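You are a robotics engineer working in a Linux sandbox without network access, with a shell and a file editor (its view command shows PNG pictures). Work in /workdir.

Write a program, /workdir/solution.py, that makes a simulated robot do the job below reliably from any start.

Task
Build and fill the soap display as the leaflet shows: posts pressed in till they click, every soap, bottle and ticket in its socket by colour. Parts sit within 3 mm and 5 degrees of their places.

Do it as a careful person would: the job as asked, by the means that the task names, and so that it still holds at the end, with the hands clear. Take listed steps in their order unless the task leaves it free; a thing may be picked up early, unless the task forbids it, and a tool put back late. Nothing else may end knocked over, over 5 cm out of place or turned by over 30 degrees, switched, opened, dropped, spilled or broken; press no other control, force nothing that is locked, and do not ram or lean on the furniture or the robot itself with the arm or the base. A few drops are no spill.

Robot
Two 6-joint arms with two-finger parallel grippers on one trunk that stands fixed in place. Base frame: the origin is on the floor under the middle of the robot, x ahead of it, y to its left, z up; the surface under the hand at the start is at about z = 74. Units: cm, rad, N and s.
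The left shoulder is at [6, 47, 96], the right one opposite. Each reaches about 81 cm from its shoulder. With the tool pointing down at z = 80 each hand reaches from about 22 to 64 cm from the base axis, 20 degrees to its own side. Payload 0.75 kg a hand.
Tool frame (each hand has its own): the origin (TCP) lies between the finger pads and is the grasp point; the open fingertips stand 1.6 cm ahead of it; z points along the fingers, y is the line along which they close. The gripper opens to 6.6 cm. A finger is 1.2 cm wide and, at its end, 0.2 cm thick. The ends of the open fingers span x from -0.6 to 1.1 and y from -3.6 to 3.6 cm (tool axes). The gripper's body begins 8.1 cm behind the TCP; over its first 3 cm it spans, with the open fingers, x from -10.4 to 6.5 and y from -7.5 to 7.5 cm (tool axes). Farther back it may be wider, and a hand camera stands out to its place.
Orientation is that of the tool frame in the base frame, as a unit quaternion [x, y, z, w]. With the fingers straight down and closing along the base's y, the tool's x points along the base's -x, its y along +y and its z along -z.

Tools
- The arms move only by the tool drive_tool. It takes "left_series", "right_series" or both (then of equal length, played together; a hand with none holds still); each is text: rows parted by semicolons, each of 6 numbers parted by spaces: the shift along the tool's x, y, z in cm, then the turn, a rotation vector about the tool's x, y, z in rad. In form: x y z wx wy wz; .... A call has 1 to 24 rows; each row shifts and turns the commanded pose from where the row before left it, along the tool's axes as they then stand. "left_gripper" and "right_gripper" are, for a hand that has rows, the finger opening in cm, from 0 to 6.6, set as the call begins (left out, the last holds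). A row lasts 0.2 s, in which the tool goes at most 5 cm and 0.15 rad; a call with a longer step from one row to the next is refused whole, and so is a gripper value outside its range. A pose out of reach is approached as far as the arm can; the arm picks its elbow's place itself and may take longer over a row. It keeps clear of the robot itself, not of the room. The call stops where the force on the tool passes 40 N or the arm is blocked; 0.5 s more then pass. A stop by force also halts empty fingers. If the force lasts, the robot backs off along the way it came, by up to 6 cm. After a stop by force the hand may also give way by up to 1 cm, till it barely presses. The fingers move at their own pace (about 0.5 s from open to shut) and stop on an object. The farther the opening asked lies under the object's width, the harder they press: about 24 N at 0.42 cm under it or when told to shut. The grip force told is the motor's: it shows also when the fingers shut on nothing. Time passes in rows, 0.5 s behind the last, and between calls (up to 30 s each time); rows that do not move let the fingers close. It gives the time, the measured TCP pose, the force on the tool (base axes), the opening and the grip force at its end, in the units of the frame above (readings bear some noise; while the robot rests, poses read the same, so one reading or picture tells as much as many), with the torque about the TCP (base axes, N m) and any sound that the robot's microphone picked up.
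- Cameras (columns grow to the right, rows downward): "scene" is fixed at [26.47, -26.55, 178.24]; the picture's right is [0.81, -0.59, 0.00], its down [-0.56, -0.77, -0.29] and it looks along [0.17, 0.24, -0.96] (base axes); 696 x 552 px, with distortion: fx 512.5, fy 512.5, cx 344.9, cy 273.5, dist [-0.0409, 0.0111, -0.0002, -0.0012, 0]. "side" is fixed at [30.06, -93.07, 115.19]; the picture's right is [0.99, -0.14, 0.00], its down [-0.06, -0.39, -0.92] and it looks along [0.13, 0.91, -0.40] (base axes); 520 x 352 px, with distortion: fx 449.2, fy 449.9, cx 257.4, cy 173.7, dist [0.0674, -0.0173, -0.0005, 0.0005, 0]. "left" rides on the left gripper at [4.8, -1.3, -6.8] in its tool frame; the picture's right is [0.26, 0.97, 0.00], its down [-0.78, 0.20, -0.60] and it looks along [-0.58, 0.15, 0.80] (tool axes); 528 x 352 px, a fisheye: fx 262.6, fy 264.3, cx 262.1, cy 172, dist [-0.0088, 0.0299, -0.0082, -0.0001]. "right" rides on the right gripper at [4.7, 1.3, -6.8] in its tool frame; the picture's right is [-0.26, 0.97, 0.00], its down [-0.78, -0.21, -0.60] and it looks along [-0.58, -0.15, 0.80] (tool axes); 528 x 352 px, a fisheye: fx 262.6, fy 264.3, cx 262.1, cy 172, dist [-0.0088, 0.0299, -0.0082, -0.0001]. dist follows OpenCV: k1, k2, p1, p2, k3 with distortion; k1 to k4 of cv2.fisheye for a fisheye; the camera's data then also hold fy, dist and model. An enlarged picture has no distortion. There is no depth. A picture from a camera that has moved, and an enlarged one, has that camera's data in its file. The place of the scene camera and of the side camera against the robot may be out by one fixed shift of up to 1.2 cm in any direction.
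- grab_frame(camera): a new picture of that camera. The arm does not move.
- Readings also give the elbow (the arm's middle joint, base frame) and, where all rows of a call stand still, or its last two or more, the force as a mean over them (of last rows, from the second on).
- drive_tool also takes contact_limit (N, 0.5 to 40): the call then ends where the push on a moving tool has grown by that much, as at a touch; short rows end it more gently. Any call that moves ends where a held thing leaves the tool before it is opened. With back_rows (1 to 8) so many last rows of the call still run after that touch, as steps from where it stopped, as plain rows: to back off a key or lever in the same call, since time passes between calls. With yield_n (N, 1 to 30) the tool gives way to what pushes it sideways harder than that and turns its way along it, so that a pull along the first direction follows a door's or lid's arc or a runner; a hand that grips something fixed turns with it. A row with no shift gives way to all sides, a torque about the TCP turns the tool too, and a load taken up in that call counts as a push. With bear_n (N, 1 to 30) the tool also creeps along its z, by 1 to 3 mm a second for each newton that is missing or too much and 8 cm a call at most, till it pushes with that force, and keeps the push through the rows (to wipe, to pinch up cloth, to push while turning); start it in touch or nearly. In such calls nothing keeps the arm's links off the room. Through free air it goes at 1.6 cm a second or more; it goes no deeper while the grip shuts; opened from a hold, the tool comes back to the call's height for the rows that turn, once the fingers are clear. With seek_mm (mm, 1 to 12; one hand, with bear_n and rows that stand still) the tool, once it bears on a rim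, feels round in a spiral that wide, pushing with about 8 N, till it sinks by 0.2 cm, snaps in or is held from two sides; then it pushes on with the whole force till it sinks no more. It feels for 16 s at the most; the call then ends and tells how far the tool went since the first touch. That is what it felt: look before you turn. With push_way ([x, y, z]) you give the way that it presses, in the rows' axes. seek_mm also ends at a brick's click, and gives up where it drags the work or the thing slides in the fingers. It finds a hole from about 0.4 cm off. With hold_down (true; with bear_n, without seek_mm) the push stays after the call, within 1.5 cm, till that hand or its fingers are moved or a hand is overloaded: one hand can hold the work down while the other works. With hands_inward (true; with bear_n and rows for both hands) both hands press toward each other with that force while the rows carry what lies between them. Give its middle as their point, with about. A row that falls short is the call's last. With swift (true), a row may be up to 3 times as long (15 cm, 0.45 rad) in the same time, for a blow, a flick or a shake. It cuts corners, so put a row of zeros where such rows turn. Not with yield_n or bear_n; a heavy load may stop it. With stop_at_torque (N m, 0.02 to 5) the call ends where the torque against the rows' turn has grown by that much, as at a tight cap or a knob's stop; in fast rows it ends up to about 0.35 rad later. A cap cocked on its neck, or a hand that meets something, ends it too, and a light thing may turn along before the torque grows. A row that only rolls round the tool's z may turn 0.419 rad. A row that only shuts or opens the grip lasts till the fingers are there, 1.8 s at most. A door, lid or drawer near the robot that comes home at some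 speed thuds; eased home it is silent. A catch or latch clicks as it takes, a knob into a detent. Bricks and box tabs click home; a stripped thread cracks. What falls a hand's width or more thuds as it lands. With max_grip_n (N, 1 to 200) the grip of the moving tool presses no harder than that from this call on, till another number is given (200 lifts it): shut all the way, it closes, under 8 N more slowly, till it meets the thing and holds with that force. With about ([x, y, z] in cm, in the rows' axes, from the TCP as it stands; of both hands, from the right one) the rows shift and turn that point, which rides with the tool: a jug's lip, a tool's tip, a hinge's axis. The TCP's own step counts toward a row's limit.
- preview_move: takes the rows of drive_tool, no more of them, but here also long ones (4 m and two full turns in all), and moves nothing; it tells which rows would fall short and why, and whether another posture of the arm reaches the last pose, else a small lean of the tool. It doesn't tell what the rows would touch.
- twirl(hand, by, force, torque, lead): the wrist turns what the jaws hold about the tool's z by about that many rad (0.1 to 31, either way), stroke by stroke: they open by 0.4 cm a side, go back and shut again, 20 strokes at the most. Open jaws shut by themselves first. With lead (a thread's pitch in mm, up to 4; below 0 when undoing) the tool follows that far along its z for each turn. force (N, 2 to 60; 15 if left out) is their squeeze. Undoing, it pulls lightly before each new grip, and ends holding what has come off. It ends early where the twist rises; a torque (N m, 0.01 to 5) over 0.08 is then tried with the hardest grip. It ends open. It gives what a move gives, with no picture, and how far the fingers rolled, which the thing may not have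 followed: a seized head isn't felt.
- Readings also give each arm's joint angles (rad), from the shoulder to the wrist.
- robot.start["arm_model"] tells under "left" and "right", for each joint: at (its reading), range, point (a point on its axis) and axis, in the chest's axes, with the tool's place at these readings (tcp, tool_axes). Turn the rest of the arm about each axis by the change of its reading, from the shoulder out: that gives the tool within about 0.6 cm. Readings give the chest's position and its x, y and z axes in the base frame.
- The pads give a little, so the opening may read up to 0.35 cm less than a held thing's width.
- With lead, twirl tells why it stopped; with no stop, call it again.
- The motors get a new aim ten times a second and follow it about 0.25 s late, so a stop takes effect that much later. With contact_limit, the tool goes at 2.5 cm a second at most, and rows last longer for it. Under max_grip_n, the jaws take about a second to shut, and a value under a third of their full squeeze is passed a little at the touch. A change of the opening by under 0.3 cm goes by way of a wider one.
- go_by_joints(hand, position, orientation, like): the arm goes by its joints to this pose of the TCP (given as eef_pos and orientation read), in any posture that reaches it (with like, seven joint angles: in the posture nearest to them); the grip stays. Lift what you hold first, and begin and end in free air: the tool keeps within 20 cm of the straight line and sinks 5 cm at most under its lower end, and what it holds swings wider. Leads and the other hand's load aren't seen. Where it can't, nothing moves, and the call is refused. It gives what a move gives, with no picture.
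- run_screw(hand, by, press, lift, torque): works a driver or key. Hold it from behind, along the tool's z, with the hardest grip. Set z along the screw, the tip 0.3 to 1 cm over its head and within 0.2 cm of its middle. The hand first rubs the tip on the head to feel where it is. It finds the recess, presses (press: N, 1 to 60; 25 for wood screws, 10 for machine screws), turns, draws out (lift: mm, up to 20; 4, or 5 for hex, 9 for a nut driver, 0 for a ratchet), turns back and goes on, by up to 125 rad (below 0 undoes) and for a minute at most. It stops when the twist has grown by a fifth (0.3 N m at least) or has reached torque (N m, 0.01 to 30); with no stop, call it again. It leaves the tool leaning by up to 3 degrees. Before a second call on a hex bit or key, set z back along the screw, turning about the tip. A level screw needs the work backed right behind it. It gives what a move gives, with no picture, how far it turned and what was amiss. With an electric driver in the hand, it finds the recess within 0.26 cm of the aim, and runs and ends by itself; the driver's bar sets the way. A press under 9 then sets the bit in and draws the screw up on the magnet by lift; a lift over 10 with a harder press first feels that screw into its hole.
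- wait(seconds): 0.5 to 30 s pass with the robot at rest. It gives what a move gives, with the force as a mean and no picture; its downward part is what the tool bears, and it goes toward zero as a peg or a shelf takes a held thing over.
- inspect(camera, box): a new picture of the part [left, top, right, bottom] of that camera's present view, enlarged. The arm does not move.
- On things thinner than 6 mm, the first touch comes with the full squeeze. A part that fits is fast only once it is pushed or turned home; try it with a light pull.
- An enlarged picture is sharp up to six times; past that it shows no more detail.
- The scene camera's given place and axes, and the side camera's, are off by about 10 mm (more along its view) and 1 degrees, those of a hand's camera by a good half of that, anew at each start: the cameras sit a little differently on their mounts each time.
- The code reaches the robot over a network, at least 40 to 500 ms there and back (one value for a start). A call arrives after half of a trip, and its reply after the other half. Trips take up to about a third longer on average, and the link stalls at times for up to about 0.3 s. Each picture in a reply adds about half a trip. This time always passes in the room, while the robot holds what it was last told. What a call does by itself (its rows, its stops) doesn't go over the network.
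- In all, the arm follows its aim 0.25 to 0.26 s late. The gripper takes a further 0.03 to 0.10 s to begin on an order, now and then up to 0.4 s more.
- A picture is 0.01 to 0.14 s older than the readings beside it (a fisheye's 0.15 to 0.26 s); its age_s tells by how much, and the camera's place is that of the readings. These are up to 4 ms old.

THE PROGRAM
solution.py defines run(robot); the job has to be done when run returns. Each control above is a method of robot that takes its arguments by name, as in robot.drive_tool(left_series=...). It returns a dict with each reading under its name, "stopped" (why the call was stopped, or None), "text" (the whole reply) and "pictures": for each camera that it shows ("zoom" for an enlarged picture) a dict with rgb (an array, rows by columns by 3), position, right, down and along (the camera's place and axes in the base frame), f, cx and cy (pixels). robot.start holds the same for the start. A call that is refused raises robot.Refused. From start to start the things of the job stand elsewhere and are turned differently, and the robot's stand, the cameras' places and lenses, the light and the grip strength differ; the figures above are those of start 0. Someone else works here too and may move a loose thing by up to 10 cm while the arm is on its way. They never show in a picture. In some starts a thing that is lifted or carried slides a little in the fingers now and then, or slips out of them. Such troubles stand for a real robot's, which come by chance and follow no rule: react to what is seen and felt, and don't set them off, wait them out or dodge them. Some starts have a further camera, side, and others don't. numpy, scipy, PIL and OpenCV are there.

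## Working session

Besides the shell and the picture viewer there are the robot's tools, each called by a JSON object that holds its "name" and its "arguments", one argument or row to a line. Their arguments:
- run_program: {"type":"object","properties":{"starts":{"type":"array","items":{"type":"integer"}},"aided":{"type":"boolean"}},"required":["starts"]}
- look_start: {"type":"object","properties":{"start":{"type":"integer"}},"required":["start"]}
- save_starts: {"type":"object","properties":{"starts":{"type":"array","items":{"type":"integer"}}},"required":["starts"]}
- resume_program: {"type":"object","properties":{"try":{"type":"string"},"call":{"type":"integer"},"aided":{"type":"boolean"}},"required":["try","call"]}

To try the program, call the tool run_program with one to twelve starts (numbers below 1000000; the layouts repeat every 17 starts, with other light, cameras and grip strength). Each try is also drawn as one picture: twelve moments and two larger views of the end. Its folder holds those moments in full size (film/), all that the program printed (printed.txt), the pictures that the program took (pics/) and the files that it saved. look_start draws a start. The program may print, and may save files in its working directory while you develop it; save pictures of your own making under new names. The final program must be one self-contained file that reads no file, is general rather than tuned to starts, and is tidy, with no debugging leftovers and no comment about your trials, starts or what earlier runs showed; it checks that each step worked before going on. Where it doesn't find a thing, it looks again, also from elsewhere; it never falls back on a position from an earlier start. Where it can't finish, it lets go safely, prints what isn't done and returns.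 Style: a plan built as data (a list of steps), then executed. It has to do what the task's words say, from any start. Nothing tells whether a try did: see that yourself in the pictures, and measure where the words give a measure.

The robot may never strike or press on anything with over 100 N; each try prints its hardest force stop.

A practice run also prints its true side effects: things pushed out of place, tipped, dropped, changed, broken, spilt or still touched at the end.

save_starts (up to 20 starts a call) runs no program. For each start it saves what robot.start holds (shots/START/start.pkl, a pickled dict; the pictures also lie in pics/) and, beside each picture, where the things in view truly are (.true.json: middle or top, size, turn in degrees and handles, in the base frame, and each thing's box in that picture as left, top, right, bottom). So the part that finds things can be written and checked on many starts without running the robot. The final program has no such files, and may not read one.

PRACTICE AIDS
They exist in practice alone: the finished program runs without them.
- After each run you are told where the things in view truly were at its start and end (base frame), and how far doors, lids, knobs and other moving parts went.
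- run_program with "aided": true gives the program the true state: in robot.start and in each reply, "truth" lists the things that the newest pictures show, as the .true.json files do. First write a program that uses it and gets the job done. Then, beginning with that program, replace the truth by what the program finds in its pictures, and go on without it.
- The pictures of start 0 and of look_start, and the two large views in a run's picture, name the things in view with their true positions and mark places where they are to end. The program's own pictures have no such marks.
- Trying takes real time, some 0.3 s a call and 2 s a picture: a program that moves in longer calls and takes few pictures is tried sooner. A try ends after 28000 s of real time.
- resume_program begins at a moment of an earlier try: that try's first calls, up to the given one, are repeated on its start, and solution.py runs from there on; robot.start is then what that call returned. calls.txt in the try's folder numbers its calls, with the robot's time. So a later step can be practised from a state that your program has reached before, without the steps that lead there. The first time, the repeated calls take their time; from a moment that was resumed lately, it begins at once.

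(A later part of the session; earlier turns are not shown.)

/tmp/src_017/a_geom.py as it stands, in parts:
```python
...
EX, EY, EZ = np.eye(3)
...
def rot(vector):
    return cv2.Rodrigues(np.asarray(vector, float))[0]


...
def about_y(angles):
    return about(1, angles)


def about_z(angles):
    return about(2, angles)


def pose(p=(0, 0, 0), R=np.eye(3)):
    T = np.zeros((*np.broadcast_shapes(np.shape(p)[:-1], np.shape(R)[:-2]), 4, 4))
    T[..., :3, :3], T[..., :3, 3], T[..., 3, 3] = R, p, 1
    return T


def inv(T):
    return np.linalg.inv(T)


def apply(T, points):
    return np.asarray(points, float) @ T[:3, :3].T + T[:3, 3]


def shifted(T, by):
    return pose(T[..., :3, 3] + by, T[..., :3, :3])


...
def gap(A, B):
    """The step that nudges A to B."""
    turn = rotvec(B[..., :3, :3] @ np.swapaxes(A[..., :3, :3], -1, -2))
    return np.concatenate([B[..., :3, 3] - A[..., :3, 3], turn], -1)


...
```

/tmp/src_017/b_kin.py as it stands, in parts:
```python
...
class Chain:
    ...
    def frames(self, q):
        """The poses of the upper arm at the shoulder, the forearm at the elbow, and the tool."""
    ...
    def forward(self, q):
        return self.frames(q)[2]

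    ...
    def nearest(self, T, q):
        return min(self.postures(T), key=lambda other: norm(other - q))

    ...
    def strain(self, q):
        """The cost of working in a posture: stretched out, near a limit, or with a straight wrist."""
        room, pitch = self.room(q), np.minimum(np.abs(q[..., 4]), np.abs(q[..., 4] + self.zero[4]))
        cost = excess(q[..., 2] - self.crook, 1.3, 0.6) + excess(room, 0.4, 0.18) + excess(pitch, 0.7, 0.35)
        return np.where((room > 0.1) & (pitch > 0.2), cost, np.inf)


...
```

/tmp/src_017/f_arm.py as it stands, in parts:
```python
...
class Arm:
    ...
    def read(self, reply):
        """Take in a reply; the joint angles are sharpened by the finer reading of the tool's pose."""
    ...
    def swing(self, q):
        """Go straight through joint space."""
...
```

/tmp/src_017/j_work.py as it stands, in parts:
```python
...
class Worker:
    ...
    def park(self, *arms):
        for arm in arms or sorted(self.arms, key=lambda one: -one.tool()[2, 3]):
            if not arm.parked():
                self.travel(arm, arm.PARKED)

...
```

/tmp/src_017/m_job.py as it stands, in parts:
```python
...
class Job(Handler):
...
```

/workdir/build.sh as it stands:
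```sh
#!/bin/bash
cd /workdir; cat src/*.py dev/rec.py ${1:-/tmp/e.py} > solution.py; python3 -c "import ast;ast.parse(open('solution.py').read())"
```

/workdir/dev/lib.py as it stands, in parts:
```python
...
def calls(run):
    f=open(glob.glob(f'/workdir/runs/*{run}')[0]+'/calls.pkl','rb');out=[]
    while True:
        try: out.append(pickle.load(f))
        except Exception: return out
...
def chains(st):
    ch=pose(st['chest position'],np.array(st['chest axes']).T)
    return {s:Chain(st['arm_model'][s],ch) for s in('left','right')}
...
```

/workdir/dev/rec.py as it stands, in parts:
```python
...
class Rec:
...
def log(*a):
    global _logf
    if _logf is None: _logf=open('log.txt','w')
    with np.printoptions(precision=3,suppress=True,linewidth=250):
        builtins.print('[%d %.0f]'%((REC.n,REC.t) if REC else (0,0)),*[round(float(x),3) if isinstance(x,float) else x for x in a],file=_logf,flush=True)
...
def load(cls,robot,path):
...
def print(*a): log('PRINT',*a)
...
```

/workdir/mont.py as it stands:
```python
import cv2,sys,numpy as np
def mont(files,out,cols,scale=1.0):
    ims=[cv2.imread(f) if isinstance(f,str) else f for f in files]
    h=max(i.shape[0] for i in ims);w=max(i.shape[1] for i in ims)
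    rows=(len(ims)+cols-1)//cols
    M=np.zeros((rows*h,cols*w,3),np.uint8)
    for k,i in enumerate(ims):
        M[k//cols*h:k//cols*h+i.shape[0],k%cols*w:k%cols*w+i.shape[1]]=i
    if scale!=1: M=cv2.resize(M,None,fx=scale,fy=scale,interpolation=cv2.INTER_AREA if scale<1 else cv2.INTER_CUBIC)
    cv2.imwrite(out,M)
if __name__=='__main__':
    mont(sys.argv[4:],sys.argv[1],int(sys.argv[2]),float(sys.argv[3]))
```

```bash
cd /workdir && python3 - <<'EOF'
import pickle,glob,re
from collections import Counter
cnt=Counter()
for d in sorted(glob.glob('/workdir/runs/01[3-7]_*')):
    f=open(d+'/calls.pkl','rb');n=-1
    while True:
        try: c=pickle.load(f);n+=1
        except Exception: break
        for k in c[2]:
            cnt[k]+=1
            if 'reach' in k:
                s=k.split()[0];print(d[-12:],n,c[2][k][:150],c[2][s+'_joint angles'],c[2][s+'_eef_pos'])
        if c[2].get('stopped') and '017' in d: print(d[-12:],n,c[2]['stopped'])
print({k:v for k,v in cnt.items() if v<10000})
EOF
cat /tmp/replay.log; ls runs/017_start184/film | head -20
```

```text
015_start179 220 row 5 (row 5: the arm would meet the robot's body; short by 0.4 cm and 0.0 rad) [1.381, 0.63, 0.0, 1.738, -1.405, 1.243, -0.775] [32.97, -5.66, 88.43]
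017_start173 100 stopped (right hand): the held thing left the tool; the commanded pose is now the measured one
017_start173 162 stopped in row 1 (right hand): the held thing left the tool; the commanded pose is now the measured one
017_start173 440 row 8 (row 8: the arm would meet the robot's body; short by 0.3 cm and 0.017 rad) [1.199, 0.689, 0.0, 1.592, -0.36, 1.072, 2.321] [27.34, -9.18, 77.15]
017_start173 441 row 1 (row 1: the arm would meet the robot's body; short by 1.4 cm and 0.0 rad) [1.199, 0.689, 0.0, 1.59, -0.358, 1.072, 2.323] [27.33, -9.18, 77.15]
017_start173 1401 row 21 (row 21: the arm would meet the robot's body; short by 0.9 cm and 0.07 rad) [-0.052, 0.019, 0.0, 2.508, 0.284, 1.194, 0.117] [19.78, 42.5, 85.07]
017_start173 1403 row 15 (row 15: joint 4 at its end (1 is at the shoulder); short by 1.1 cm and 0.07 rad) [0.056, 0.084, 0.0, 1.981, -2.88, 0.054, 1.475] [58.87, 44.3, 102.62]
017_start173 1405 row 12 (row 12: joint 6 at its end (1 is at the shoulder); short by 0.6 cm and 0.052 rad) [0.213, 0.332, 0.0, 1.873, 0.803, 0.415, -3.054] [54.61, 30.62, 89.27]
017_start173 1406 row 1 (row 1: joint 6 at its end (1 is at the shoulder); short by 0.4 cm and 0.052 rad) [0.218, 0.335, 0.0, 1.864, 0.791, 0.414, -3.058] [54.78, 30.3, 89.44]
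017_start173 1409 row 10 (row 10: joint 6 at its end (1 is at the shoulder); short by 1.1 cm and 0.087 rad) [0.241, 0.559, 0.0, 1.759, 0.81, 0.284, -3.058] [57.85, 30.12, 82.03]
017_start173 1416 row 1 (row 1: joint 6 at its end (1 is at the shoulder); short by 0.4 cm and 0.017 rad) [0.279, 0.586, 0.0, 1.756, 0.838, 0.251, -3.068] [57.48, 28.45, 80.92]
017_start173 1417 row 2 (row 2: joint 6 at its end (1 is at the shoulder); short by 0.3 cm and 0.105 rad) [0.278, 0.595, 0.0, 1.716, 0.742, 0.298, -3.061] [57.88, 28.06, 81.22]
017_start173 1418 row 2 (row 2: joint 6 at its end (1 is at the shoulder); short by 0.6 cm and 0.07 rad) [0.255, 0.607, 0.0, 1.669, 0.723, 0.391, -3.054] [58.15, 28.21, 81.47]
017_start173 1419 row 1 (row 1: joint 6 at its end (1 is at the shoulder); short by 0.5 cm and 0.052 rad) [0.232, 0.621, 0.0, 1.627, 0.719, 0.464, -3.056] [58.52, 28.53, 81.68]
017_start173 1421 row 1 (row 1: joint 6 at its end (1 is at the shoulder); short by 2.5 cm and 0.017 rad) [0.215, 0.649, 0.0, 1.602, 0.726, 0.546, -3.065] [57.89, 28.58, 80.67]
017_start173 1427 row 21 (row 21: joint 6 at its end (1 is at the shoulder); short by 0.3 cm and 0.035 rad) [0.295, 0.604, 0.0, 1.62, 0.745, 0.335, 3.049] [60.02, 25.92, 83.79]
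017_start173 1428 row 3 (row 3: joint 6 at its end (1 is at the shoulder); short by 0.5 cm and 0.07 rad) [0.283, 0.614, 0.0, 1.632, 0.829, 0.3, 3.04] [60.4, 26.62, 83.21]
017_start173 1440 row 4 (row 4: joint 6 at its end (1 is at the shoulder); short by 0.5 cm and 0.087 rad) [0.363, 0.346, 0.0, 1.986, 0.562, 0.288, 3.058] [49.87, 27.12, 84.82]
017_start173 1458 stopped in row 6 (left hand): the held thing left the tool; the commanded pose is now the measured one
017_start175 494 row 16 (row 16: the arm would meet the robot's body; short by 0.8 cm and 0.035 rad) [-0.674, -0.182, 0.0, 2.656, 0.559, 1.368, -2.046] [19.08, -44.14, 89.6]
017_start176 601 stopped in row 14 (left hand): the held thing left the tool; the commanded pose is now the measured one
017_start179 1843 stopped in row 6 (left hand): the held thing left the tool; the commanded pose is now the measured one
017_start184 335 row 5 (row 5: the arm would meet the robot's body; short by 0.8 cm and 0.035 rad) [1.253, 0.637, 0.0, 2.051, 1.122, -0.585, -0.593] [30.24, -5.11, 76.73]
017_start184 336 row 1 (row 1: the arm would meet the robot's body; short by 3.6 cm and 0.035 rad) [1.255, 0.637, 0.0, 2.051, 1.126, -0.586, -0.595] [30.23, -5.09, 76.73]
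017_start186 187 stopped (right hand): the held thing left the tool; the commanded pose is now the measured one
017_start186 372 row 4 (row 4: the arm would meet the robot's body; short by 0.7 cm and 0.035 rad) [0.637, 0.485, 0.0, 2.679, -0.309, -0.873, -0.138] [29.62, -23.7, 76.59]
017_start186 373 row 1 (row 1: the arm would meet the robot's body; short by 4.7 cm and 0.035 rad) [0.639, 0.485, 0.0, 2.679, -0.305, -0.873, -0.14] [29.61, -23.7, 76.6]
017_start186 376 stopped in row 3 (right hand): the force on the tool passed its limit at 44 N (the readings are from after the stop); the commanded pose is now the measured one
017_start186 403 row 8 (row 8: the arm would meet the robot's body; short by 0.8 cm and 0.035 rad) [1.19, 0.606, 0.0, 1.728, -0.093, 0.993, 2.375] [22.3, -10.43, 76.98]
017_start186 404 row 1 (row 1: the arm would meet the robot's body; short by 2.8 cm and 0.035 rad) [1.19, 0.606, 0.0, 1.728, -0.093, 0.993, 2.377] [22.3, -10.43, 76.98]
017_start186 807 row 4 (row 4: the arm would meet the robot's body; short by 0.8 cm and 0.0 rad) [1.147, 0.419, 0.0, 1.95, -0.229, 1.211, -0.23] [22.41, 20.97, 81.76]
017_start186 808 row 2 (row 2: the arm would meet the robot's body; short by 0.5 cm and 0.0 rad) [1.143, 0.419, 0.0, 1.953, -0.227, 1.218, -0.23] [22.36, 21.26, 81.74]
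017_start186 809 row 1 (row 1: the arm would meet the robot's body; short by 0.4 cm and 0.0 rad) [1.141, 0.421, 0.0, 1.955, -0.227, 1.218, -0.23] [22.35, 21.39, 81.7]
017_start186 810 row 1 (row 1: the arm would meet the robot's body; short by 0.5 cm and 0.017 rad) [1.141, 0.422, 0.0, 1.955, -0.227, 1.218, -0.23] [22.35, 21.4, 81.69]
017_start186 854 row 1 (row 1: the arm would meet the robot's body; short by 1.5 cm and 0.017 rad) [0.234, 0.047, 0.0, 2.812, -1.578, -0.904, 0.436] [20.94, 27.3, 85.01]
017_start186 856 row 3 (row 3: the arm would meet the robot's body; short by 0.3 cm and 0.0 rad) [0.278, 0.08, 0.0, 2.812, -1.499, -0.89, 0.398] [20.96, 26.66, 84.46]
017_start186 904 row 4 (row 4: the arm would meet the robot's body; short by 0.4 cm and 0.0 rad) [1.138, 0.421, 0.0, 1.958, -0.229, 1.196, -0.239] [22.57, 21.17, 81.49]
017_start186 905 row 1 (row 1: the arm would meet the robot's body; short by 0.5 cm and 0.017 rad) [1.138, 0.421, 0.0, 1.958, -0.229, 1.196, -0.237] [22.57, 21.19, 81.47]
017_start186 906 row 1 (row 1: the arm would meet the robot's body; short by 0.5 cm and 0.017 rad) [1.138, 0.421, 0.0, 1.96, -0.229, 1.196, -0.237] [22.57, 21.21, 81.46]
017_start186 907 row 1 (row 1: the arm would meet the robot's body; short by 0.5 cm and 0.017 rad) [1.138, 0.421, 0.0, 1.96, -0.229, 1.196, -0.237] [22.57, 21.22, 81.45]
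017_start186 948 row 1 (row 1: the arm would meet the robot's body; short by 1.5 cm and 0.017 rad) [0.241, 0.042, 0.0, 2.812, -1.569, -0.899, 0.452] [21.01, 27.23, 85.07]
017_start186 950 row 4 (row 4: the arm would meet the robot's body; short by 0.9 cm and 0.0 rad) [0.286, 0.093, 0.0, 2.81, -1.487, -0.888, 0.396] [20.94, 26.52, 84.28]
017_start186 998 row 3 (row 3: the arm would meet the robot's body; short by 0.8 cm and 0.0 rad) [1.141, 0.419, 0.0, 1.953, -0.227, 1.204, -0.237] [22.47, 21.07, 81.64]
017_start186 999 row 1 (row 1: the arm would meet the robot's body; short by 0.4 cm and 0.0 rad) [1.138, 0.422, 0.0, 1.953, -0.227, 1.204, -0.237] [22.54, 21.18, 81.53]
017_start186 1000 row 1 (row 1: the arm would meet the robot's body; short by 0.5 cm and 0.017 rad) [1.138, 0.422, 0.0, 1.955, -0.227, 1.204, -0.237] [22.54, 21.2, 81.52]
017_start186 1001 row 1 (row 1: the arm would meet the robot's body; short by 0.4 cm and 0.017 rad) [1.138, 0.422, 0.0, 1.955, -0.227, 1.204, -0.237] [22.54, 21.22, 81.51]
017_start186 1043 row 1 (row 1: the arm would meet the robot's body; short by 1.5 cm and 0.017 rad) [0.243, 0.042, 0.0, 2.81, -1.574, -0.902, 0.442] [20.95, 27.15, 85.1]
017_start186 1045 row 4 (row 4: the arm would meet the robot's body; short by 0.9 cm and 0.0 rad) [0.304, 0.098, 0.0, 2.808, -1.461, -0.883, 0.386] [20.97, 26.23, 84.22]
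{'3.28 times; it has an f, cx and cy of its own': 13, 'arm_model': 30, "right joints allow a turn about the tool's z of": 4857, 'taken': 2548, 'left_mean force': 1464, 'right_mean force': 1464, '5.95 times; it has an f, cx and cy of its own': 230, '5.93 times; it has an f, cx and cy of its own': 95, '4.21 times; it has an f, cx and cy of its own': 13, '4.27 times; it has an f, cx and cy of its own': 14, 'heard': 34, '5.94 times; it has an f, cx and cy of its own': 139, '4.56 times; it has an f, cx and cy of its own': 5, '4.60 times; it has an f, cx and cy of its own': 3, '4.72 times; it has an f, cx and cy of its own': 2, '2.32 times; it has an f, cx and cy of its own': 11, '2.69 times; it has an f, cx and cy of its own': 8, '3.07 times; it has an f, cx and cy of its own': 12, '2.52 times; it has an f, cx and cy of its own': 17, '2.89 times; it has an f, cx and cy of its own': 19, '3.29 times; it has an f, cx and cy of its own': 9, '5.72 times; it has an f, cx and cy of its own': 7, '5.19 times; it has an f, cx and cy of its own': 2, "left joints allow a turn about the tool's z of": 5962, '2.60 times; it has an f, cx and cy of its own': 5, '3.30 times; it has an f, cx and cy of its own': 23, '2.86 times; it has an f, cx and cy of its own': 11, '2.43 times; it has an f, cx and cy of its own': 7, '3.62 times; it has an f, cx and cy of its own': 21, '3.14 times; it has an f, cx and cy of its own': 19, '2.70 times; it has an f, cx and cy of its own': 8, '5.90 times; it has an f, cx and cy of its own': 31, '3.47 times; it has an f, cx and cy of its own': 6, '2.33 times; it has an f, cx and cy of its own': 4, '2.59 times; it has an f, cx and cy of its own': 4, '2.46 times; it has an f, cx and cy of its own': 6, '2.73 times; it has an f, cx and cy of its own': 13, '3.01 times;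 it has an f, cx and cy of its own': 10, '5.82 times; it has an f, cx and cy of its own': 3, '5.46 times; it has an f, cx and cy of its own': 10, '2.93 times; it has an f, cx and cy of its own': 16, '3.44 times; it has an f, cx and cy of its own': 5, '3.33 times; it has an f, cx and cy of its own': 12, '3.22 times; it has an f, cx and cy of its own': 30, '3.39 times; it has an f, cx and cy of its own': 19, '3.18 times; it has an f, cx and cy of its own': 15, '5.91 times; it has an f, cx and cy of its own': 29, '3.12 times; it has an f, cx and cy of its own': 12, '2.40 times; it has an f, cx and cy of its own': 5, '2.67 times; it has an f, cx and cy of its own': 5, '2.94 times; it has an f, cx and cy of its own': 22, '2.62 times; it has an f, cx and cy of its own': 12, '2.91 times; it has an f, cx and cy of its own': 11, '3.19 times; it has an f, cx and cy of its own': 11, '5.06 times; it has an f, cx and cy of its own': 3, '5.45 times; it has an f, cx and cy of its own': 3, '3.58 times; it has an f, cx and cy of its own': 9, '2.76 times; it has an f, cx and cy of its own': 4, '2.88 times; it has an f, cx and cy of its own': 23, '3.31 times; it has an f, cx and cy of its own': 14, '5.74 times; it has an f, cx and cy of its own': 9, '5.43 times; it has an f, cx and cy of its own': 5, '3.57 times; it has an f, cx and cy of its own': 16, '2.71 times; it has an f, cx and cy of its own': 20, '2.99 times; it has an f, cx and cy of its own': 20, '2.50 times; it has an f, cx and cy of its own': 6, '2.80 times; it has an f, cx and cy of its own': 10, '3.11 times; it has an f, cx and cy of its own': 16, '5.79 times; it has an f, cx and cy of its own': 11, '5.76 times; it has an f, cx and cy of its own': 12, '2.45 times; it has an f, cx and cy of its own': 3, '2.72 times; it has an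 f, cx and cy of its own': 4, '2.96 times; it has an f, cx and cy of its own': 13, '3.24 times; it has an f, cx and cy of its own': 15, '4.83 times; it has an f, cx and cy of its own': 6, '5.28 times; it has an f, cx and cy of its own': 7, '3.38 times; it has an f, cx and cy of its own': 21, '3.25 times; it has an f, cx and cy of its own': 12, '3.64 times; it has an f, cx and cy of its own': 5, '3.72 times; it has an f, cx and cy of its own': 11, '3.54 times; it has an f, cx and cy of its own': 6, '4.04 times; it has an f, cx and cy of its own': 9, '4.03 times; it has an f, cx and cy of its own': 7, '2.26 times; it has an f, cx and cy of its own': 1, '2.61 times; it has an f, cx and cy of its own': 9, '2.82 times; it has an f, cx and cy of its own': 15, '3.20 times; it has an f, cx and cy of its own': 18, '5.92 times; it has an f, cx and cy of its own': 39, '5.89 times; it has an f, cx and cy of its own': 22, '3.00 times; it has an f, cx and cy of its own': 13, '3.06 times; it has an f, cx and cy of its own': 35, '2.95 times; it has an f, cx and cy of its own': 6, '3.13 times; it has an f, cx and cy of its own': 32, '4.79 times; it has an f, cx and cy of its own': 2, '4.84 times; it has an f, cx and cy of its own': 6, '3.05 times; it has an f, cx and cy of its own': 16, '3.04 times; it has an f, cx and cy of its own': 28, '2.53 times; it has an f, cx and cy of its own': 5, '3.74 times; it has an f, cx and cy of its own': 11, '3.76 times; it has an f, cx and cy of its own': 31, '3.10 times; it has an f, cx and cy of its own': 14, '5.96 times; it has an f, cx and cy of its own': 293, '4.92 times; it has an f, cx and cy of its own': 7, '5.14 times; it has an f, cx and cy of its own': 2, '1.95 times; it has an f, cx and cy of its own': 4, '2.00 times; it has an f, cx and cy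 of its own': 1, '3.60 times; it has an f, cx and cy of its own': 17, '2.19 times; it has an f, cx and cy of its own': 3, '5.26 times; it has an f, cx and cy of its own': 7, '2.54 times; it has an f, cx and cy of its own': 2, '5.47 times; it has an f, cx and cy of its own': 6, '5.81 times; it has an f, cx and cy of its own': 5, '4.99 times; it has an f, cx and cy of its own': 5, '5.25 times; it has an f, cx and cy of its own': 5, '4.16 times; it has an f, cx and cy of its own': 6, '4.31 times; it has an f, cx and cy of its own': 9, '3.35 times; it has an f, cx and cy of its own': 35, '2.58 times; it has an f, cx and cy of its own': 11, '5.48 times; it has an f, cx and cy of its own': 9, '5.53 times; it has an f, cx and cy of its own': 6, '5.65 times; it has an f, cx and cy of its own': 4, '1.94 times; it has an f, cx and cy of its own': 3, '2.03 times; it has an f, cx and cy of its own': 1, '3.95 times; it has an f, cx and cy of its own': 10, '4.01 times; it has an f, cx and cy of its own': 9, '3.36 times; it has an f, cx and cy of its own': 7, '4.41 times; it has an f, cx and cy of its own': 7, '4.55 times; it has an f, cx and cy of its own': 3, '4.86 times; it has an f, cx and cy of its own': 4, '4.96 times; it has an f, cx and cy of its own': 3, '3.79 times; it has an f, cx and cy of its own': 5, '3.83 times; it has an f, cx and cy of its own': 11, '3.77 times; it has an f, cx and cy of its own': 9, '3.82 times; it has an f, cx and cy of its own': 5, '3.89 times; it has an f, cx and cy of its own': 3, '7.04 times; it has an f, cx and cy of its own': 1, '7.23 times; it has an f, cx and cy of its own': 3, '5.33 times; it has an f, cx and cy of its < truncated 7147 characters >as an f, cx and cy of its own': 9, '3.52 times; it has an f, cx and cy of its own': 12, '5.36 times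; it has an f, cx and cy of its own': 5, '4.38 times; it has an f, cx and cy of its own': 5, '3.86 times; it has an f, cx and cy of its own': 10, '3.85 times; it has an f, cx and cy of its own': 7, '3.88 times; it has an f, cx and cy of its own': 6, '3.59 times; it has an f, cx and cy of its own': 7, '4.57 times; it has an f, cx and cy of its own': 5, '6.76 times; it has an f, cx and cy of its own': 2, '6.68 times; it has an f, cx and cy of its own': 3, '4.12 times; it has an f, cx and cy of its own': 4, '4.23 times; it has an f, cx and cy of its own': 8, '4.22 times; it has an f, cx and cy of its own': 7, '4.24 times; it has an f, cx and cy of its own': 7, '6.91 times; it has an f, cx and cy of its own': 1, '6.95 times; it has an f, cx and cy of its own': 2, '3.78 times; it has an f, cx and cy of its own': 12, '4.64 times; it has an f, cx and cy of its own': 9, '4.78 times; it has an f, cx and cy of its own': 7, '6.41 times; it has an f, cx and cy of its own': 5, '7.50 times; it has an f, cx and cy of its own': 12, '7.37 times; it has an f, cx and cy of its own': 3, '7.47 times; it has an f, cx and cy of its own': 1, '6.24 times; it has an f, cx and cy of its own': 2, '3.73 times; it has an f, cx and cy of its own': 5, '2.98 times; it has an f, cx and cy of its own': 14, '4.61 times; it has an f, cx and cy of its own': 2, '4.89 times; it has an f, cx and cy of its own': 3, '3.53 times; it has an f, cx and cy of its own': 13, '4.33 times; it has an f, cx and cy of its own': 3, '3.91 times; it has an f, cx and cy of its own': 6, '4.15 times; it has an f, cx and cy of its own': 14, '4.06 times; it has an f, cx and cy of its own': 5, '4.05 times; it has an f, cx and cy of its own': 7, '5.52 times; it has an f, cx and cy of its own': 5, '4.44 times; it has an f, cx and cy of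 its own': 6, '4.46 times; it has an f, cx and cy of its own': 6, '5.71 times; it has an f, cx and cy of its own': 6, '5.77 times; it has an f, cx and cy of its own': 4, '1.66 times; it has an f, cx and cy of its own': 4, '5.64 times; it has an f, cx and cy of its own': 6, '5.12 times; it has an f, cx and cy of its own': 7, '2.81 times; it has an f, cx and cy of its own': 6, '4.59 times; it has an f, cx and cy of its own': 7, '2.29 times; it has an f, cx and cy of its own': 3, '3.26 times; it has an f, cx and cy of its own': 8, '2.92 times; it has an f, cx and cy of its own': 12, '5.44 times; it has an f, cx and cy of its own': 3, '2.79 times; it has an f, cx and cy of its own': 4, '2.25 times; it has an f, cx and cy of its own': 1, '4.34 times; it has an f, cx and cy of its own': 6, '2.51 times; it has an f, cx and cy of its own': 1, '4.68 times; it has an f, cx and cy of its own': 6, '7.24 times; it has an f, cx and cy of its own': 2, '2.66 times; it has an f, cx and cy of its own': 15, '2.85 times; it has an f, cx and cy of its own': 8, '1.23 times; it has an f, cx and cy of its own': 2, '3.70 times; it has an f, cx and cy of its own': 12, '1.24 times; it has an f, cx and cy of its own': 1, '3.75 times; it has an f, cx and cy of its own': 13, '2.14 times; it has an f, cx and cy of its own': 3, '5.42 times; it has an f, cx and cy of its own': 3, '2.15 times; it has an f, cx and cy of its own': 3, '1.76 times; it has an f, cx and cy of its own': 6, '1.79 times; it has an f, cx and cy of its own': 10, '1.75 times; it has an f, cx and cy of its own': 5, '1.93 times; it has an f, cx and cy of its own': 4, '3.87 times; it has an f, cx and cy of its own': 10, '2.56 times; it has an f, cx and cy of its own': 7, '6.27 times; it has an f, cx and cy of its own': 3, '6.32 times;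 it has an f, cx and cy of its own': 3, '6.33 times; it has an f, cx and cy of its own': 4, '5.54 times; it has an f, cx and cy of its own': 3, '5.70 times; it has an f, cx and cy of its own': 4, '3.34 times; it has an f, cx and cy of its own': 11, '4.11 times; it has an f, cx and cy of its own': 7, '4.47 times; it has an f, cx and cy of its own': 4, '4.50 times; it has an f, cx and cy of its own': 7, '4.25 times; it has an f, cx and cy of its own': 6, '4.26 times; it has an f, cx and cy of its own': 6, '6.89 times; it has an f, cx and cy of its own': 2, '6.80 times; it has an f, cx and cy of its own': 2, '2.34 times; it has an f, cx and cy of its own': 3, '3.81 times; it has an f, cx and cy of its own': 9, '3.94 times; it has an f, cx and cy of its own': 6, '3.97 times; it has an f, cx and cy of its own': 6, '1.61 times; it has an f, cx and cy of its own': 4, 'stopped (right hand)': 2, '7.11 times; it has an f, cx and cy of its own': 1, 'stopped in row 1 (right hand)': 1, '5.80 times; it has an f, cx and cy of its own': 7, '5.16 times; it has an f, cx and cy of its own': 3, '4.07 times; it has an f, cx and cy of its own': 3, '4.00 times; it has an f, cx and cy of its own': 7, '3.90 times; it has an f, cx and cy of its own': 8, '4.67 times; it has an f, cx and cy of its own': 5, '1.99 times; it has an f, cx and cy of its own': 1, '5.56 times; it has an f, cx and cy of its own': 3, '4.53 times; it has an f, cx and cy of its own': 4, '1.80 times; it has an f, cx and cy of its own': 2, '1.47 times; it has an f, cx and cy of its own': 5, '1.45 times; it has an f, cx and cy of its own': 4, '1.51 times; it has an f, cx and cy of its own': 7, '1.48 times; it has an f, cx and cy of its own': 4, '1.64 times; it has an f, cx and cy of its own': 4, '1.52 times; it has an f, cx and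 cy of its own': 5, '1.49 times; it has an f, cx and cy of its own': 5, '1.69 times; it has an f, cx and cy of its own': 3, '1.68 times; it has an f, cx and cy of its own': 3, '4.98 times; it has an f, cx and cy of its own': 1, '1.34 times; it has an f, cx and cy of its own': 3, '1.38 times; it has an f, cx and cy of its own': 4, '1.56 times; it has an f, cx and cy of its own': 1, '1.35 times; it has an f, cx and cy of its own': 5, '1.54 times; it has an f, cx and cy of its own': 9, '1.37 times; it has an f, cx and cy of its own': 4, '1.36 times; it has an f, cx and cy of its own': 3, '4.18 times; it has an f, cx and cy of its own': 20, '6.47 times; it has an f, cx and cy of its own': 2, '5.55 times; it has an f, cx and cy of its own': 3, '3.93 times; it has an f, cx and cy of its own': 6, '6.21 times; it has an f, cx and cy of its own': 2, '2.02 times; it has an f, cx and cy of its own': 4, '2.04 times; it has an f, cx and cy of its own': 5, '2.10 times; it has an f, cx and cy of its own': 3, '2.09 times; it has an f, cx and cy of its own': 2, '2.18 times; it has an f, cx and cy of its own': 3, '2.21 times; it has an f, cx and cy of its own': 2, '4.62 times; it has an f, cx and cy of its own': 4, '6.63 times; it has an f, cx and cy of its own': 3, '5.04 times; it has an f, cx and cy of its own': 2, '5.09 times; it has an f, cx and cy of its own': 4, '5.21 times; it has an f, cx and cy of its own': 2, 'left hand out of reach, approached as far as the arm can': 31, 'stopped in row 6 (left hand)': 2, '4.97 times; it has an f, cx and cy of its own': 2, '3.67 times; it has an f, cx and cy of its own': 4, '4.74 times; it has an f, cx and cy of its own': 1, '6.02 times; it has an f, cx and cy of its own': 8, '6.53 times; it has an f, cx and cy of its own': 1, '6.58 times; it has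 an f, cx and cy of its own': 1, '6.07 times; it has an f, cx and cy of its own': 7, '6.11 times; it has an f, cx and cy of its own': 1, '6.04 times; it has an f, cx and cy of its own': 2, '5.73 times; it has an f, cx and cy of its own': 5, '5.11 times; it has an f, cx and cy of its own': 4, '5.31 times; it has an f, cx and cy of its own': 4, '3.92 times; it has an f, cx and cy of its own': 3, '1.92 times; it has an f, cx and cy of its own': 5, '0.66 times; it has an f, cx and cy of its own': 2, '5.22 times; it has an f, cx and cy of its own': 2, '1.08 times; it has an f, cx and cy of its own': 1, '1.91 times; it has an f, cx and cy of its own': 3, '2.07 times; it has an f, cx and cy of its own': 2, '3.71 times; it has an f, cx and cy of its own': 21, '5.18 times; it has an f, cx and cy of its own': 2, '5.97 times; it has an f, cx and cy of its own': 5, '5.23 times; it has an f, cx and cy of its own': 2, '4.66 times; it has an f, cx and cy of its own': 2, '5.03 times; it has an f, cx and cy of its own': 2, '5.02 times; it has an f, cx and cy of its own': 3, '4.45 times; it has an f, cx and cy of its own': 7, '2.65 times; it has an f, cx and cy of its own': 3, '6.57 times; it has an f, cx and cy of its own': 2, '5.10 times; it has an f, cx and cy of its own': 3, '2.38 times; it has an f, cx and cy of its own': 1, '1.57 times; it has an f, cx and cy of its own': 4, '1.59 times; it has an f, cx and cy of its own': 2, '1.58 times; it has an f, cx and cy of its own': 1, '1.74 times; it has an f, cx and cy of its own': 7, '1.65 times; it has an f, cx and cy of its own': 2, '1.73 times; it has an f, cx and cy of its own': 5, '2.44 times; it has an f, cx and cy of its own': 3, '5.35 times; it has an f, cx and cy of its own': 5, '5.27 times; it has an f, cx and cy of its own': 3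, '2.37 times; it has an f, cx and cy of its own': 9, '2.87 times; it has an f, cx and cy of its own': 9, '6.55 times; it has an f, cx and cy of its own': 2, '5.37 times; it has an f, cx and cy of its own': 4, '4.70 times; it has an f, cx and cy of its own': 3, '6.17 times; it has an f, cx and cy of its own': 6, '3.96 times; it has an f, cx and cy of its own': 5, '4.17 times; it has an f, cx and cy of its own': 9, '1.78 times; it has an f, cx and cy of its own': 5, '1.77 times; it has an f, cx and cy of its own': 10, 'stopped in row 14 (left hand)': 1, '6.38 times; it has an f, cx and cy of its own': 1, '6.01 times; it has an f, cx and cy of its own': 6, '4.95 times; it has an f, cx and cy of its own': 1, '6.52 times; it has an f, cx and cy of its own': 2, '6.74 times; it has an f, cx and cy of its own': 4, '6.83 times; it has an f, cx and cy of its own': 8, '7.30 times; it has an f, cx and cy of its own': 1, '6.65 times; it has an f, cx and cy of its own': 4, '6.73 times; it has an f, cx and cy of its own': 2, '6.08 times; it has an f, cx and cy of its own': 4, '5.99 times; it has an f, cx and cy of its own': 3, '3.99 times; it has an f, cx and cy of its own': 3, '3.98 times; it has an f, cx and cy of its own': 3, '2.55 times; it has an f, cx and cy of its own': 2, '5.34 times; it has an f, cx and cy of its own': 6, '6.19 times; it has an f, cx and cy of its own': 1, '3.63 times; it has an f, cx and cy of its own': 4, '4.30 times; it has an f, cx and cy of its own': 4, '1.86 times; it has an f, cx and cy of its own': 3, '1.87 times; it has an f, cx and cy of its own': 2, '1.82 times; it has an f, cx and cy of its own': 6, '2.01 times; it has an f, cx and cy of its own': 1, '2.23 times; it has an f, cx and cy of its own': 2, '2.16 times; it has an f, cx and cy of its own':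 2, '5.50 times; it has an f, cx and cy of its own': 1, '1.27 times; it has an f, cx and cy of its own': 1, '4.51 times; it has an f, cx and cy of its own': 5, '3.80 times; it has an f, cx and cy of its own': 7, '5.38 times; it has an f, cx and cy of its own': 1, '4.80 times; it has an f, cx and cy of its own': 1, '6.20 times; it has an f, cx and cy of its own': 1, '6.13 times; it has an f, cx and cy of its own': 1, '6.16 times; it has an f, cx and cy of its own': 5, '6.66 times; it has an f, cx and cy of its own': 1, '4.75 times; it has an f, cx and cy of its own': 2, '2.63 times; it has an f, cx and cy of its own': 2, '4.10 times; it has an f, cx and cy of its own': 2, '1.55 times; it has an f, cx and cy of its own': 2, '5.39 times; it has an f, cx and cy of its own': 1, '1.28 times; it has an f, cx and cy of its own': 1, '5.15 times; it has an f, cx and cy of its own': 1, '1.20 times; it has an f, cx and cy of its own': 1, '0.64 times; it has an f, cx and cy of its own': 1, '0.47 times; it has an f, cx and cy of its own': 1, '3.51 times; it has an f, cx and cy of its own': 6, '5.29 times; it has an f, cx and cy of its own': 2, '6.48 times; it has an f, cx and cy of its own': 3, '7.31 times; it has an f, cx and cy of its own': 4, '7.20 times; it has an f, cx and cy of its own': 1, '5.60 times; it has an f, cx and cy of its own': 5, '4.29 times; it has an f, cx and cy of its own': 2, '7.14 times; it has an f, cx and cy of its own': 1, '1.70 times; it has an f, cx and cy of its own': 3, '6.37 times; it has an f, cx and cy of its own': 1, '6.40 times; it has an f, cx and cy of its own': 1, '6.39 times; it has an f, cx and cy of its own': 1, '6.28 times; it has an f, cx and cy of its own': 1, '6.49 times; it has an f, cx and cy of its own': 11, '6.45 times; it has an f, cx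 and cy of its own': 2, '6.77 times; it has an f, cx and cy of its own': 1, '6.85 times; it has an f, cx and cy of its own': 1, '6.90 times; it has an f, cx and cy of its own': 1, '6.15 times; it has an f, cx and cy of its own': 2, '1.50 times; it has an f, cx and cy of its own': 2, '3.66 times; it has an f, cx and cy of its own': 2, '3.56 times; it has an f, cx and cy of its own': 3, '7.42 times; it has an f, cx and cy of its own': 1, '7.45 times; it has an f, cx and cy of its own': 1, '7.33 times; it has an f, cx and cy of its own': 1, '6.46 times; it has an f, cx and cy of its own': 1, '6.06 times; it has an f, cx and cy of its own': 2, '6.64 times; it has an f, cx and cy of its own': 1, '6.92 times; it has an f, cx and cy of its own': 1, '1.43 times; it has an f, cx and cy of its own': 1, '1.39 times; it has an f, cx and cy of its own': 1, '4.71 times; it has an f, cx and cy of its own': 1, '1.32 times; it has an f, cx and cy of its own': 1, '1.30 times; it has an f, cx and cy of its own': 1, '4.90 times; it has an f, cx and cy of its own': 2, '0.68 times; it has an f, cx and cy of its own': 1, '1.17 times; it has an f, cx and cy of its own': 1, '1.90 times; it has an f, cx and cy of its own': 2, '4.87 times; it has an f, cx and cy of its own': 1, '6.84 times; it has an f, cx and cy of its own': 2, '2.57 times; it has an f, cx and cy of its own': 9, '1.19 times; it has an f, cx and cy of its own': 1, '1.62 times; it has an f, cx and cy of its own': 1, '5.13 times; it has an f, cx and cy of its own': 1, 'stops so far': 726, 'stopped in row 3 (right hand)': 1, '2.64 times; it has an f, cx and cy of its own': 1, '6.09 times; it has an f, cx and cy of its own': 1, '4.54 times; it has an f, cx and cy of its own': 1, '6.61 times; it has an f, cx and cy of its own': 2, '6.88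 times; it has an f, cx and cy of its own': 1, '6.70 times; it has an f, cx and cy of its own': 2, '7.02 times; it has an f, cx and cy of its own': 3, '6.93 times; it has an f, cx and cy of its own': 1}
017_start170 end 1250 92 s
017_start171 end 2210 150 s
017_start172 end 1228 126 s
017_start173 end 1883 162 s
017_start174 end 1026 106 s
00_0s.png
01_103s.png
02_271s.png
03_623s.png
04_949s.png
05_1377s.png
06_1828s.png
07_2292s.png
08_2623s.png
09_2927s.png
10_3511s.png
11_4135s.png
```

```bash
cd /workdir; grep -n -i refus runs/017_start170/calls.txt | head -3; sed -n 780,784p runs/017_start170/calls.txt | cut -c1-200; grep -c "refused swing" runs/017_*/log.txt | tr '\n' ' '; grep -c go_by_joints runs/017_start170/calls.txt; python3 mont.py v/a.png 2 1 runs/017_start184/film/03_623s.png start0/pics/000_scene.png
```

```text
780 964.4 s drive_tool
781 969.9 s drive_tool
782 974.1 s drive_tool
783 976.1 s go_by_joints
784 977.3 s drive_tool
runs/017_start170/log.txt:11 runs/017_start171/log.txt:10 runs/017_start172/log.txt:10 runs/017_start173/log.txt:20 runs/017_start174/log.txt:9 runs/017_start175/log.txt:11 runs/017_start176/log.txt:12 runs/017_start178/log.txt:8 runs/017_start179/log.txt:2 runs/017_start180/log.txt:5 runs/017_start184/log.txt:5 runs/017_start186/log.txt:11 187
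```

View /workdir/v/a.png

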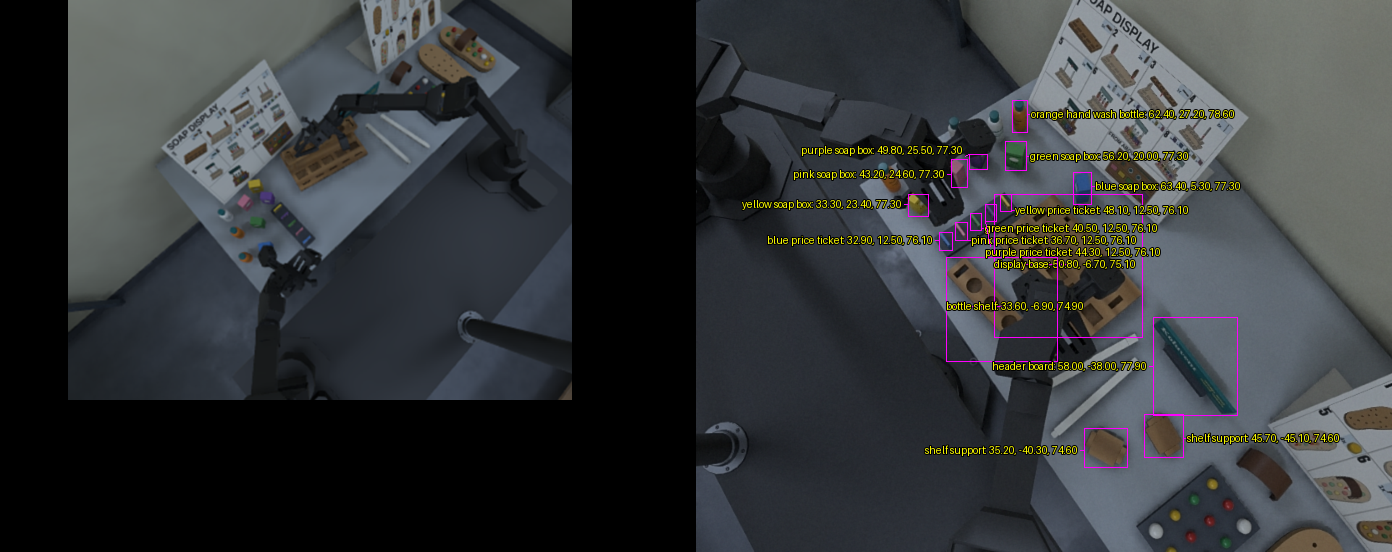

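```bash
cd /workdir && cat > /tmp/t.py <<'EOF'
exec(open('dev/lib.py').read())
st=pickle.load(open('runs/017_start184/calls.pkl','rb'))[2];ch=chains(st)
print(ch['left'].limits.T,ch['left'].upper,ch['left'].fore,ch['left'].hand,ch['left'].crook,ch['left'].root[:3,3])
for s,q in [('right',[1.381, 0.63, 1.738, -1.405, 1.243, -0.775]),('right',[1.199, 0.689, 1.592, -0.36, 1.072, 2.321]),('left',[-0.052, 0.019, 2.508, 0.284, 1.194, 0.117]),('right',[-0.674, -0.182, 2.656, 0.559, 1.368, -2.046]),
 ('right',[1.253, 0.637,  2.051, 1.122, -0.585, -0.593]),('right',[0.637, 0.485, 2.679, -0.309, -0.873, -0.138]),('right',[1.19, 0.606, 1.728, -0.093, 0.993, 2.375]),('left',[1.147, 0.419, 1.95, -0.229, 1.211, -0.23]),('left',[0.234, 0.047,2.812, -1.578, -0.904, 0.436])]:
    u,f,t=ch[s].frames(np.array(q));print(s,'elbow',f[:3,3].round(1),'wrist',apply(t,-ch[s].hand*EZ).round(1),'tcp',t[:3,3].round(1),'tail',apply(t,(-12,0,-12)).round(1),'y',t[:3,1].round(1))
EOF
python3 /tmp/t.py; cat /tmp/replay.log | wc -l; grep -h "refused swing" runs/017_start17[0-2]/log.txt | cut -d' ' -f5- | head -24
```

```text
[[-3.054 -1.815  0.035 -3.054 -1.833 -3.054]
 [ 3.054  1.222  3.107  3.054  2.199  3.054]] 30.588713604857592 30.003014848511473 19.9745863536645 0.19599645963442236 [ 6.01 47.01 96.  ]
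right elbow [ 10.3 -24.9 116.7] wrist [14.2 -4.3 95.3] tcp [33.  -5.6 88.5] tail [17.7 -4.  81.3] y [-0.1 -1.  -0. ]
right elbow [ 14.6 -24.9 115.4] wrist [22.9 -3.7 95.8] tcp [27.4 -9.2 77.1] tail [ 31.5 -14.8  92.6] y [0.8 0.6 0. ]
left elbow [ 12.5  47.3 125.9] wrist [ 29.8  48.2 101.4] tcp [19.8 42.5 85.1] tail [35.2 49.  88. ] y [-0.4  0.9 -0.1]
right elbow [  6.3 -47.3 126.6] wrist [ 20.9 -58.8 103. ] tcp [ 19.1 -44.2  89.6] tail [ 26.5 -45.7 104.8] y [-0.8  0.3  0.4]
right elbow [ 13.1 -25.5 116.6] wrist [ 17.2 -13.   89.6] tcp [30.3 -5.1 76.7] tail [28.7 -5.3 93.6] y [-0.5  0.8 -0. ]
right elbow [ 21.5 -35.5 119.8] wrist [ 21.  -35.9  89.8] tcp [ 29.7 -23.7  76.6] tail [ 27.7 -23.8  93.5] y [-0.9  0.5 -0.1]
right elbow [ 14.2 -26.6 117.3] wrist [22.2 -6.5 96.5] tcp [ 22.3 -10.4  76.9] tail [ 27.4 -18.7  90.9] y [ 0.9  0.4 -0.1]
left elbow [ 13.3  30.9 121. ] wrist [21.9 11.8 99.5] tcp [22.4 21.  81.8] tail [22.9  4.8 86.9] y [1.  0.1 0.1]
left elbow [ 13.2  45.3 125.7] wrist [21.3 43.4 96.9] tcp [20.9 27.3 85. ] tail [ 22.   29.8 101.7] y [ 1.   0.  -0.1]
5
[-0.08   0.319  2.173  0.483  0.884  0.71 ] [ 0.533  0.688  1.35   1.539  0.957 -1.95 ]
[-0.145  0.491  1.84   0.548  0.869  1.224] [-0.016  0.554  1.771  1.379  1.347 -2.342]
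[0.099 0.421 1.939 0.103 0.965 0.033] [ 0.199  0.636  1.372  1.494  1.498 -2.043]
[ 0.308  0.224  1.756 -0.269 -0.178 -0.428] [ 0.732  0.866  1.028  1.119  0.611 -1.341]
[ 0.926  0.426  1.465  0.46   0.838 -0.344] [ 1.024  0.826  0.909 -0.338  0.777 -2.566]
[ 0.066  0.501  1.572  1.051  1.134 -1.974] [ 1.271  0.421  1.369 -0.735  0.728  1.064]
[ 0.84   0.369  2.067 -1.098  0.734 -1.079] [ 0.811  0.232  1.519 -0.147  0.742  1.225]
[ 0.274  0.296  2.598 -1.082 -0.901  0.293] [ 0.641  0.034  2.071  0.983  0.659 -1.283]
[ 0.716  0.946  1.293  0.803 -0.408 -0.607] [ 0.766 -0.253  2.341 -1.771 -0.599  1.175]
[ 0.833  0.635  1.567 -0.642  0.689 -1.801] [ 0.844  0.254  1.469 -0.172  0.702  1.134]
[ 0.903  0.533  1.702 -0.417  0.749 -1.911] [0.859 0.519 1.421 0.208 0.916 2.582]
[-0.244  0.457  1.534  0.426  1.188  1.435] [ 0.523  0.977  1.135  1.564  0.934 -2.006]
[-0.193  0.256  2.292  0.565  0.756  0.939] [-0.08   0.606  1.754  1.328  1.363 -2.348]
[0.268 0.443 1.343 0.297 1.568 0.34 ] [ 1.087  0.62   1.774 -1.39   1.47   2.383]
[-0.008  0.633  1.603  0.785  1.094  1.133] [0.073 0.49  1.712 1.947 0.268 1.865]
[0.071 0.497 1.709 1.954 0.267 1.867] [ 0.99   0.473  1.189  2.733 -0.876  0.684]
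[ 0.237  0.834  1.209 -2.466 -0.62  -1.052] [ 0.223  0.356  1.407 -0.84   0.819  0.119]
[ 0.692  0.481  1.835 -0.362  1.45  -0.36 ] [ 1.197  0.309  1.443  2.215 -0.209  0.877]
[ 0.7    0.273  1.953  2.197 -0.637 -1.581] [1.219 0.281 1.435 0.213 0.206 0.445]
[ 1.024  0.473  1.868  2.367 -0.658 -1.499] [1.348 0.277 1.423 0.428 0.223 0.371]
[-0.505 -0.047  1.522 -0.527  1.511 -0.039] [ 0.006  0.303  1.269 -1.128 -0.346  0.856]
[ 0.943  0.544  1.835 -1.918 -0.437 -1.597] [ 0.311  0.253  1.905  1.146  0.902 -1.813]
[ 0.608  0.368  2.19   2.177 -0.621  1.955] [ 0.36   0.429  1.752  1.286  1.006 -2.045]
[1.013 0.621 1.578 0.204 0.805 2.411] [ 1.192  0.151  1.94   0.694 -0.543  0.724]
```

```bash
cd /workdir && cat > /tmp/e.py <<'EOF'
def run(robot):
    w=Job(Rec(robot));r=w.robot
    rnd=np.random.default_rng(int(abs(robot.start['left_eef_pos'][0])*100))
    w.park()
    for arm in w.arms:
        sg=1 if arm.side=='left' else -1
        for y0 in (10,35):
            T0=pose([45,sg*y0,95],rot(EY*math.pi));arm.swing(arm.chain.nearest(T0,arm.PARKED))
            n=0
            while n<130:
                R=about_z(rnd.uniform(0,7))@about_y(math.pi-rnd.uniform(0,1.6))@about_z(rnd.uniform(0,7))
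                B=pose([rnd.uniform(5,15),sg*rnd.uniform(-5,60),rnd.uniform(75,100) if rnd.random()<.5 else rnd.uniform(75,84)],R)
                A=shifted(B,[rnd.uniform(25,38),rnd.normal()*10,rnd.normal()*3])
                if arm.chain.strain(arm.chain.nearest(A,arm.q))>3: continue
                n+=1
                rows=[gap(np.eye(4),inv(arm.aim)@A),gap(np.eye(4),inv(A)@B)]
                try: t=robot.preview_move(**{arm.side+'_series':';'.join(' '.join('%.5f'%v for v in x) for x in rows)})['text']
                except robot.Refused as e: t='REFUSED '+str(e)
                pickle.dump((arm.side,A,B,t),open('prev.pkl','ab'))
        w.park()
    arm=w.arms[1]
    for q in ([-0.08,.1,2.0,.483,.884,.71],[.533,.4,1.35,1.539,.957,-1.95],[0.308,0.224,1.756,-0.269,-0.178,-0.428],[0.732,0.6,1.028,1.119,0.611,-1.341],[-0.008,0.4,1.603,0.785,1.094,1.133],[0.073,0.3,1.712,1.947,0.268,1.865],[0.99,0.3,1.189,2.733,-0.876,0.684]):
        T=arm.nominal.forward(np.array(q))
        try:
            x=r.go_by_joints(hand='right',position=T[:3,3].tolist(),orientation=Rotation.from_matrix(T[:3,:3]).as_quat().tolist(),like=np.insert(q,2,0).tolist());log(q,x['right_joint angles'],x['stopped'])
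        except robot.Refused as e: log(q,'REFUSED',e)
EOF
./build.sh
```

```text
(no output)
```

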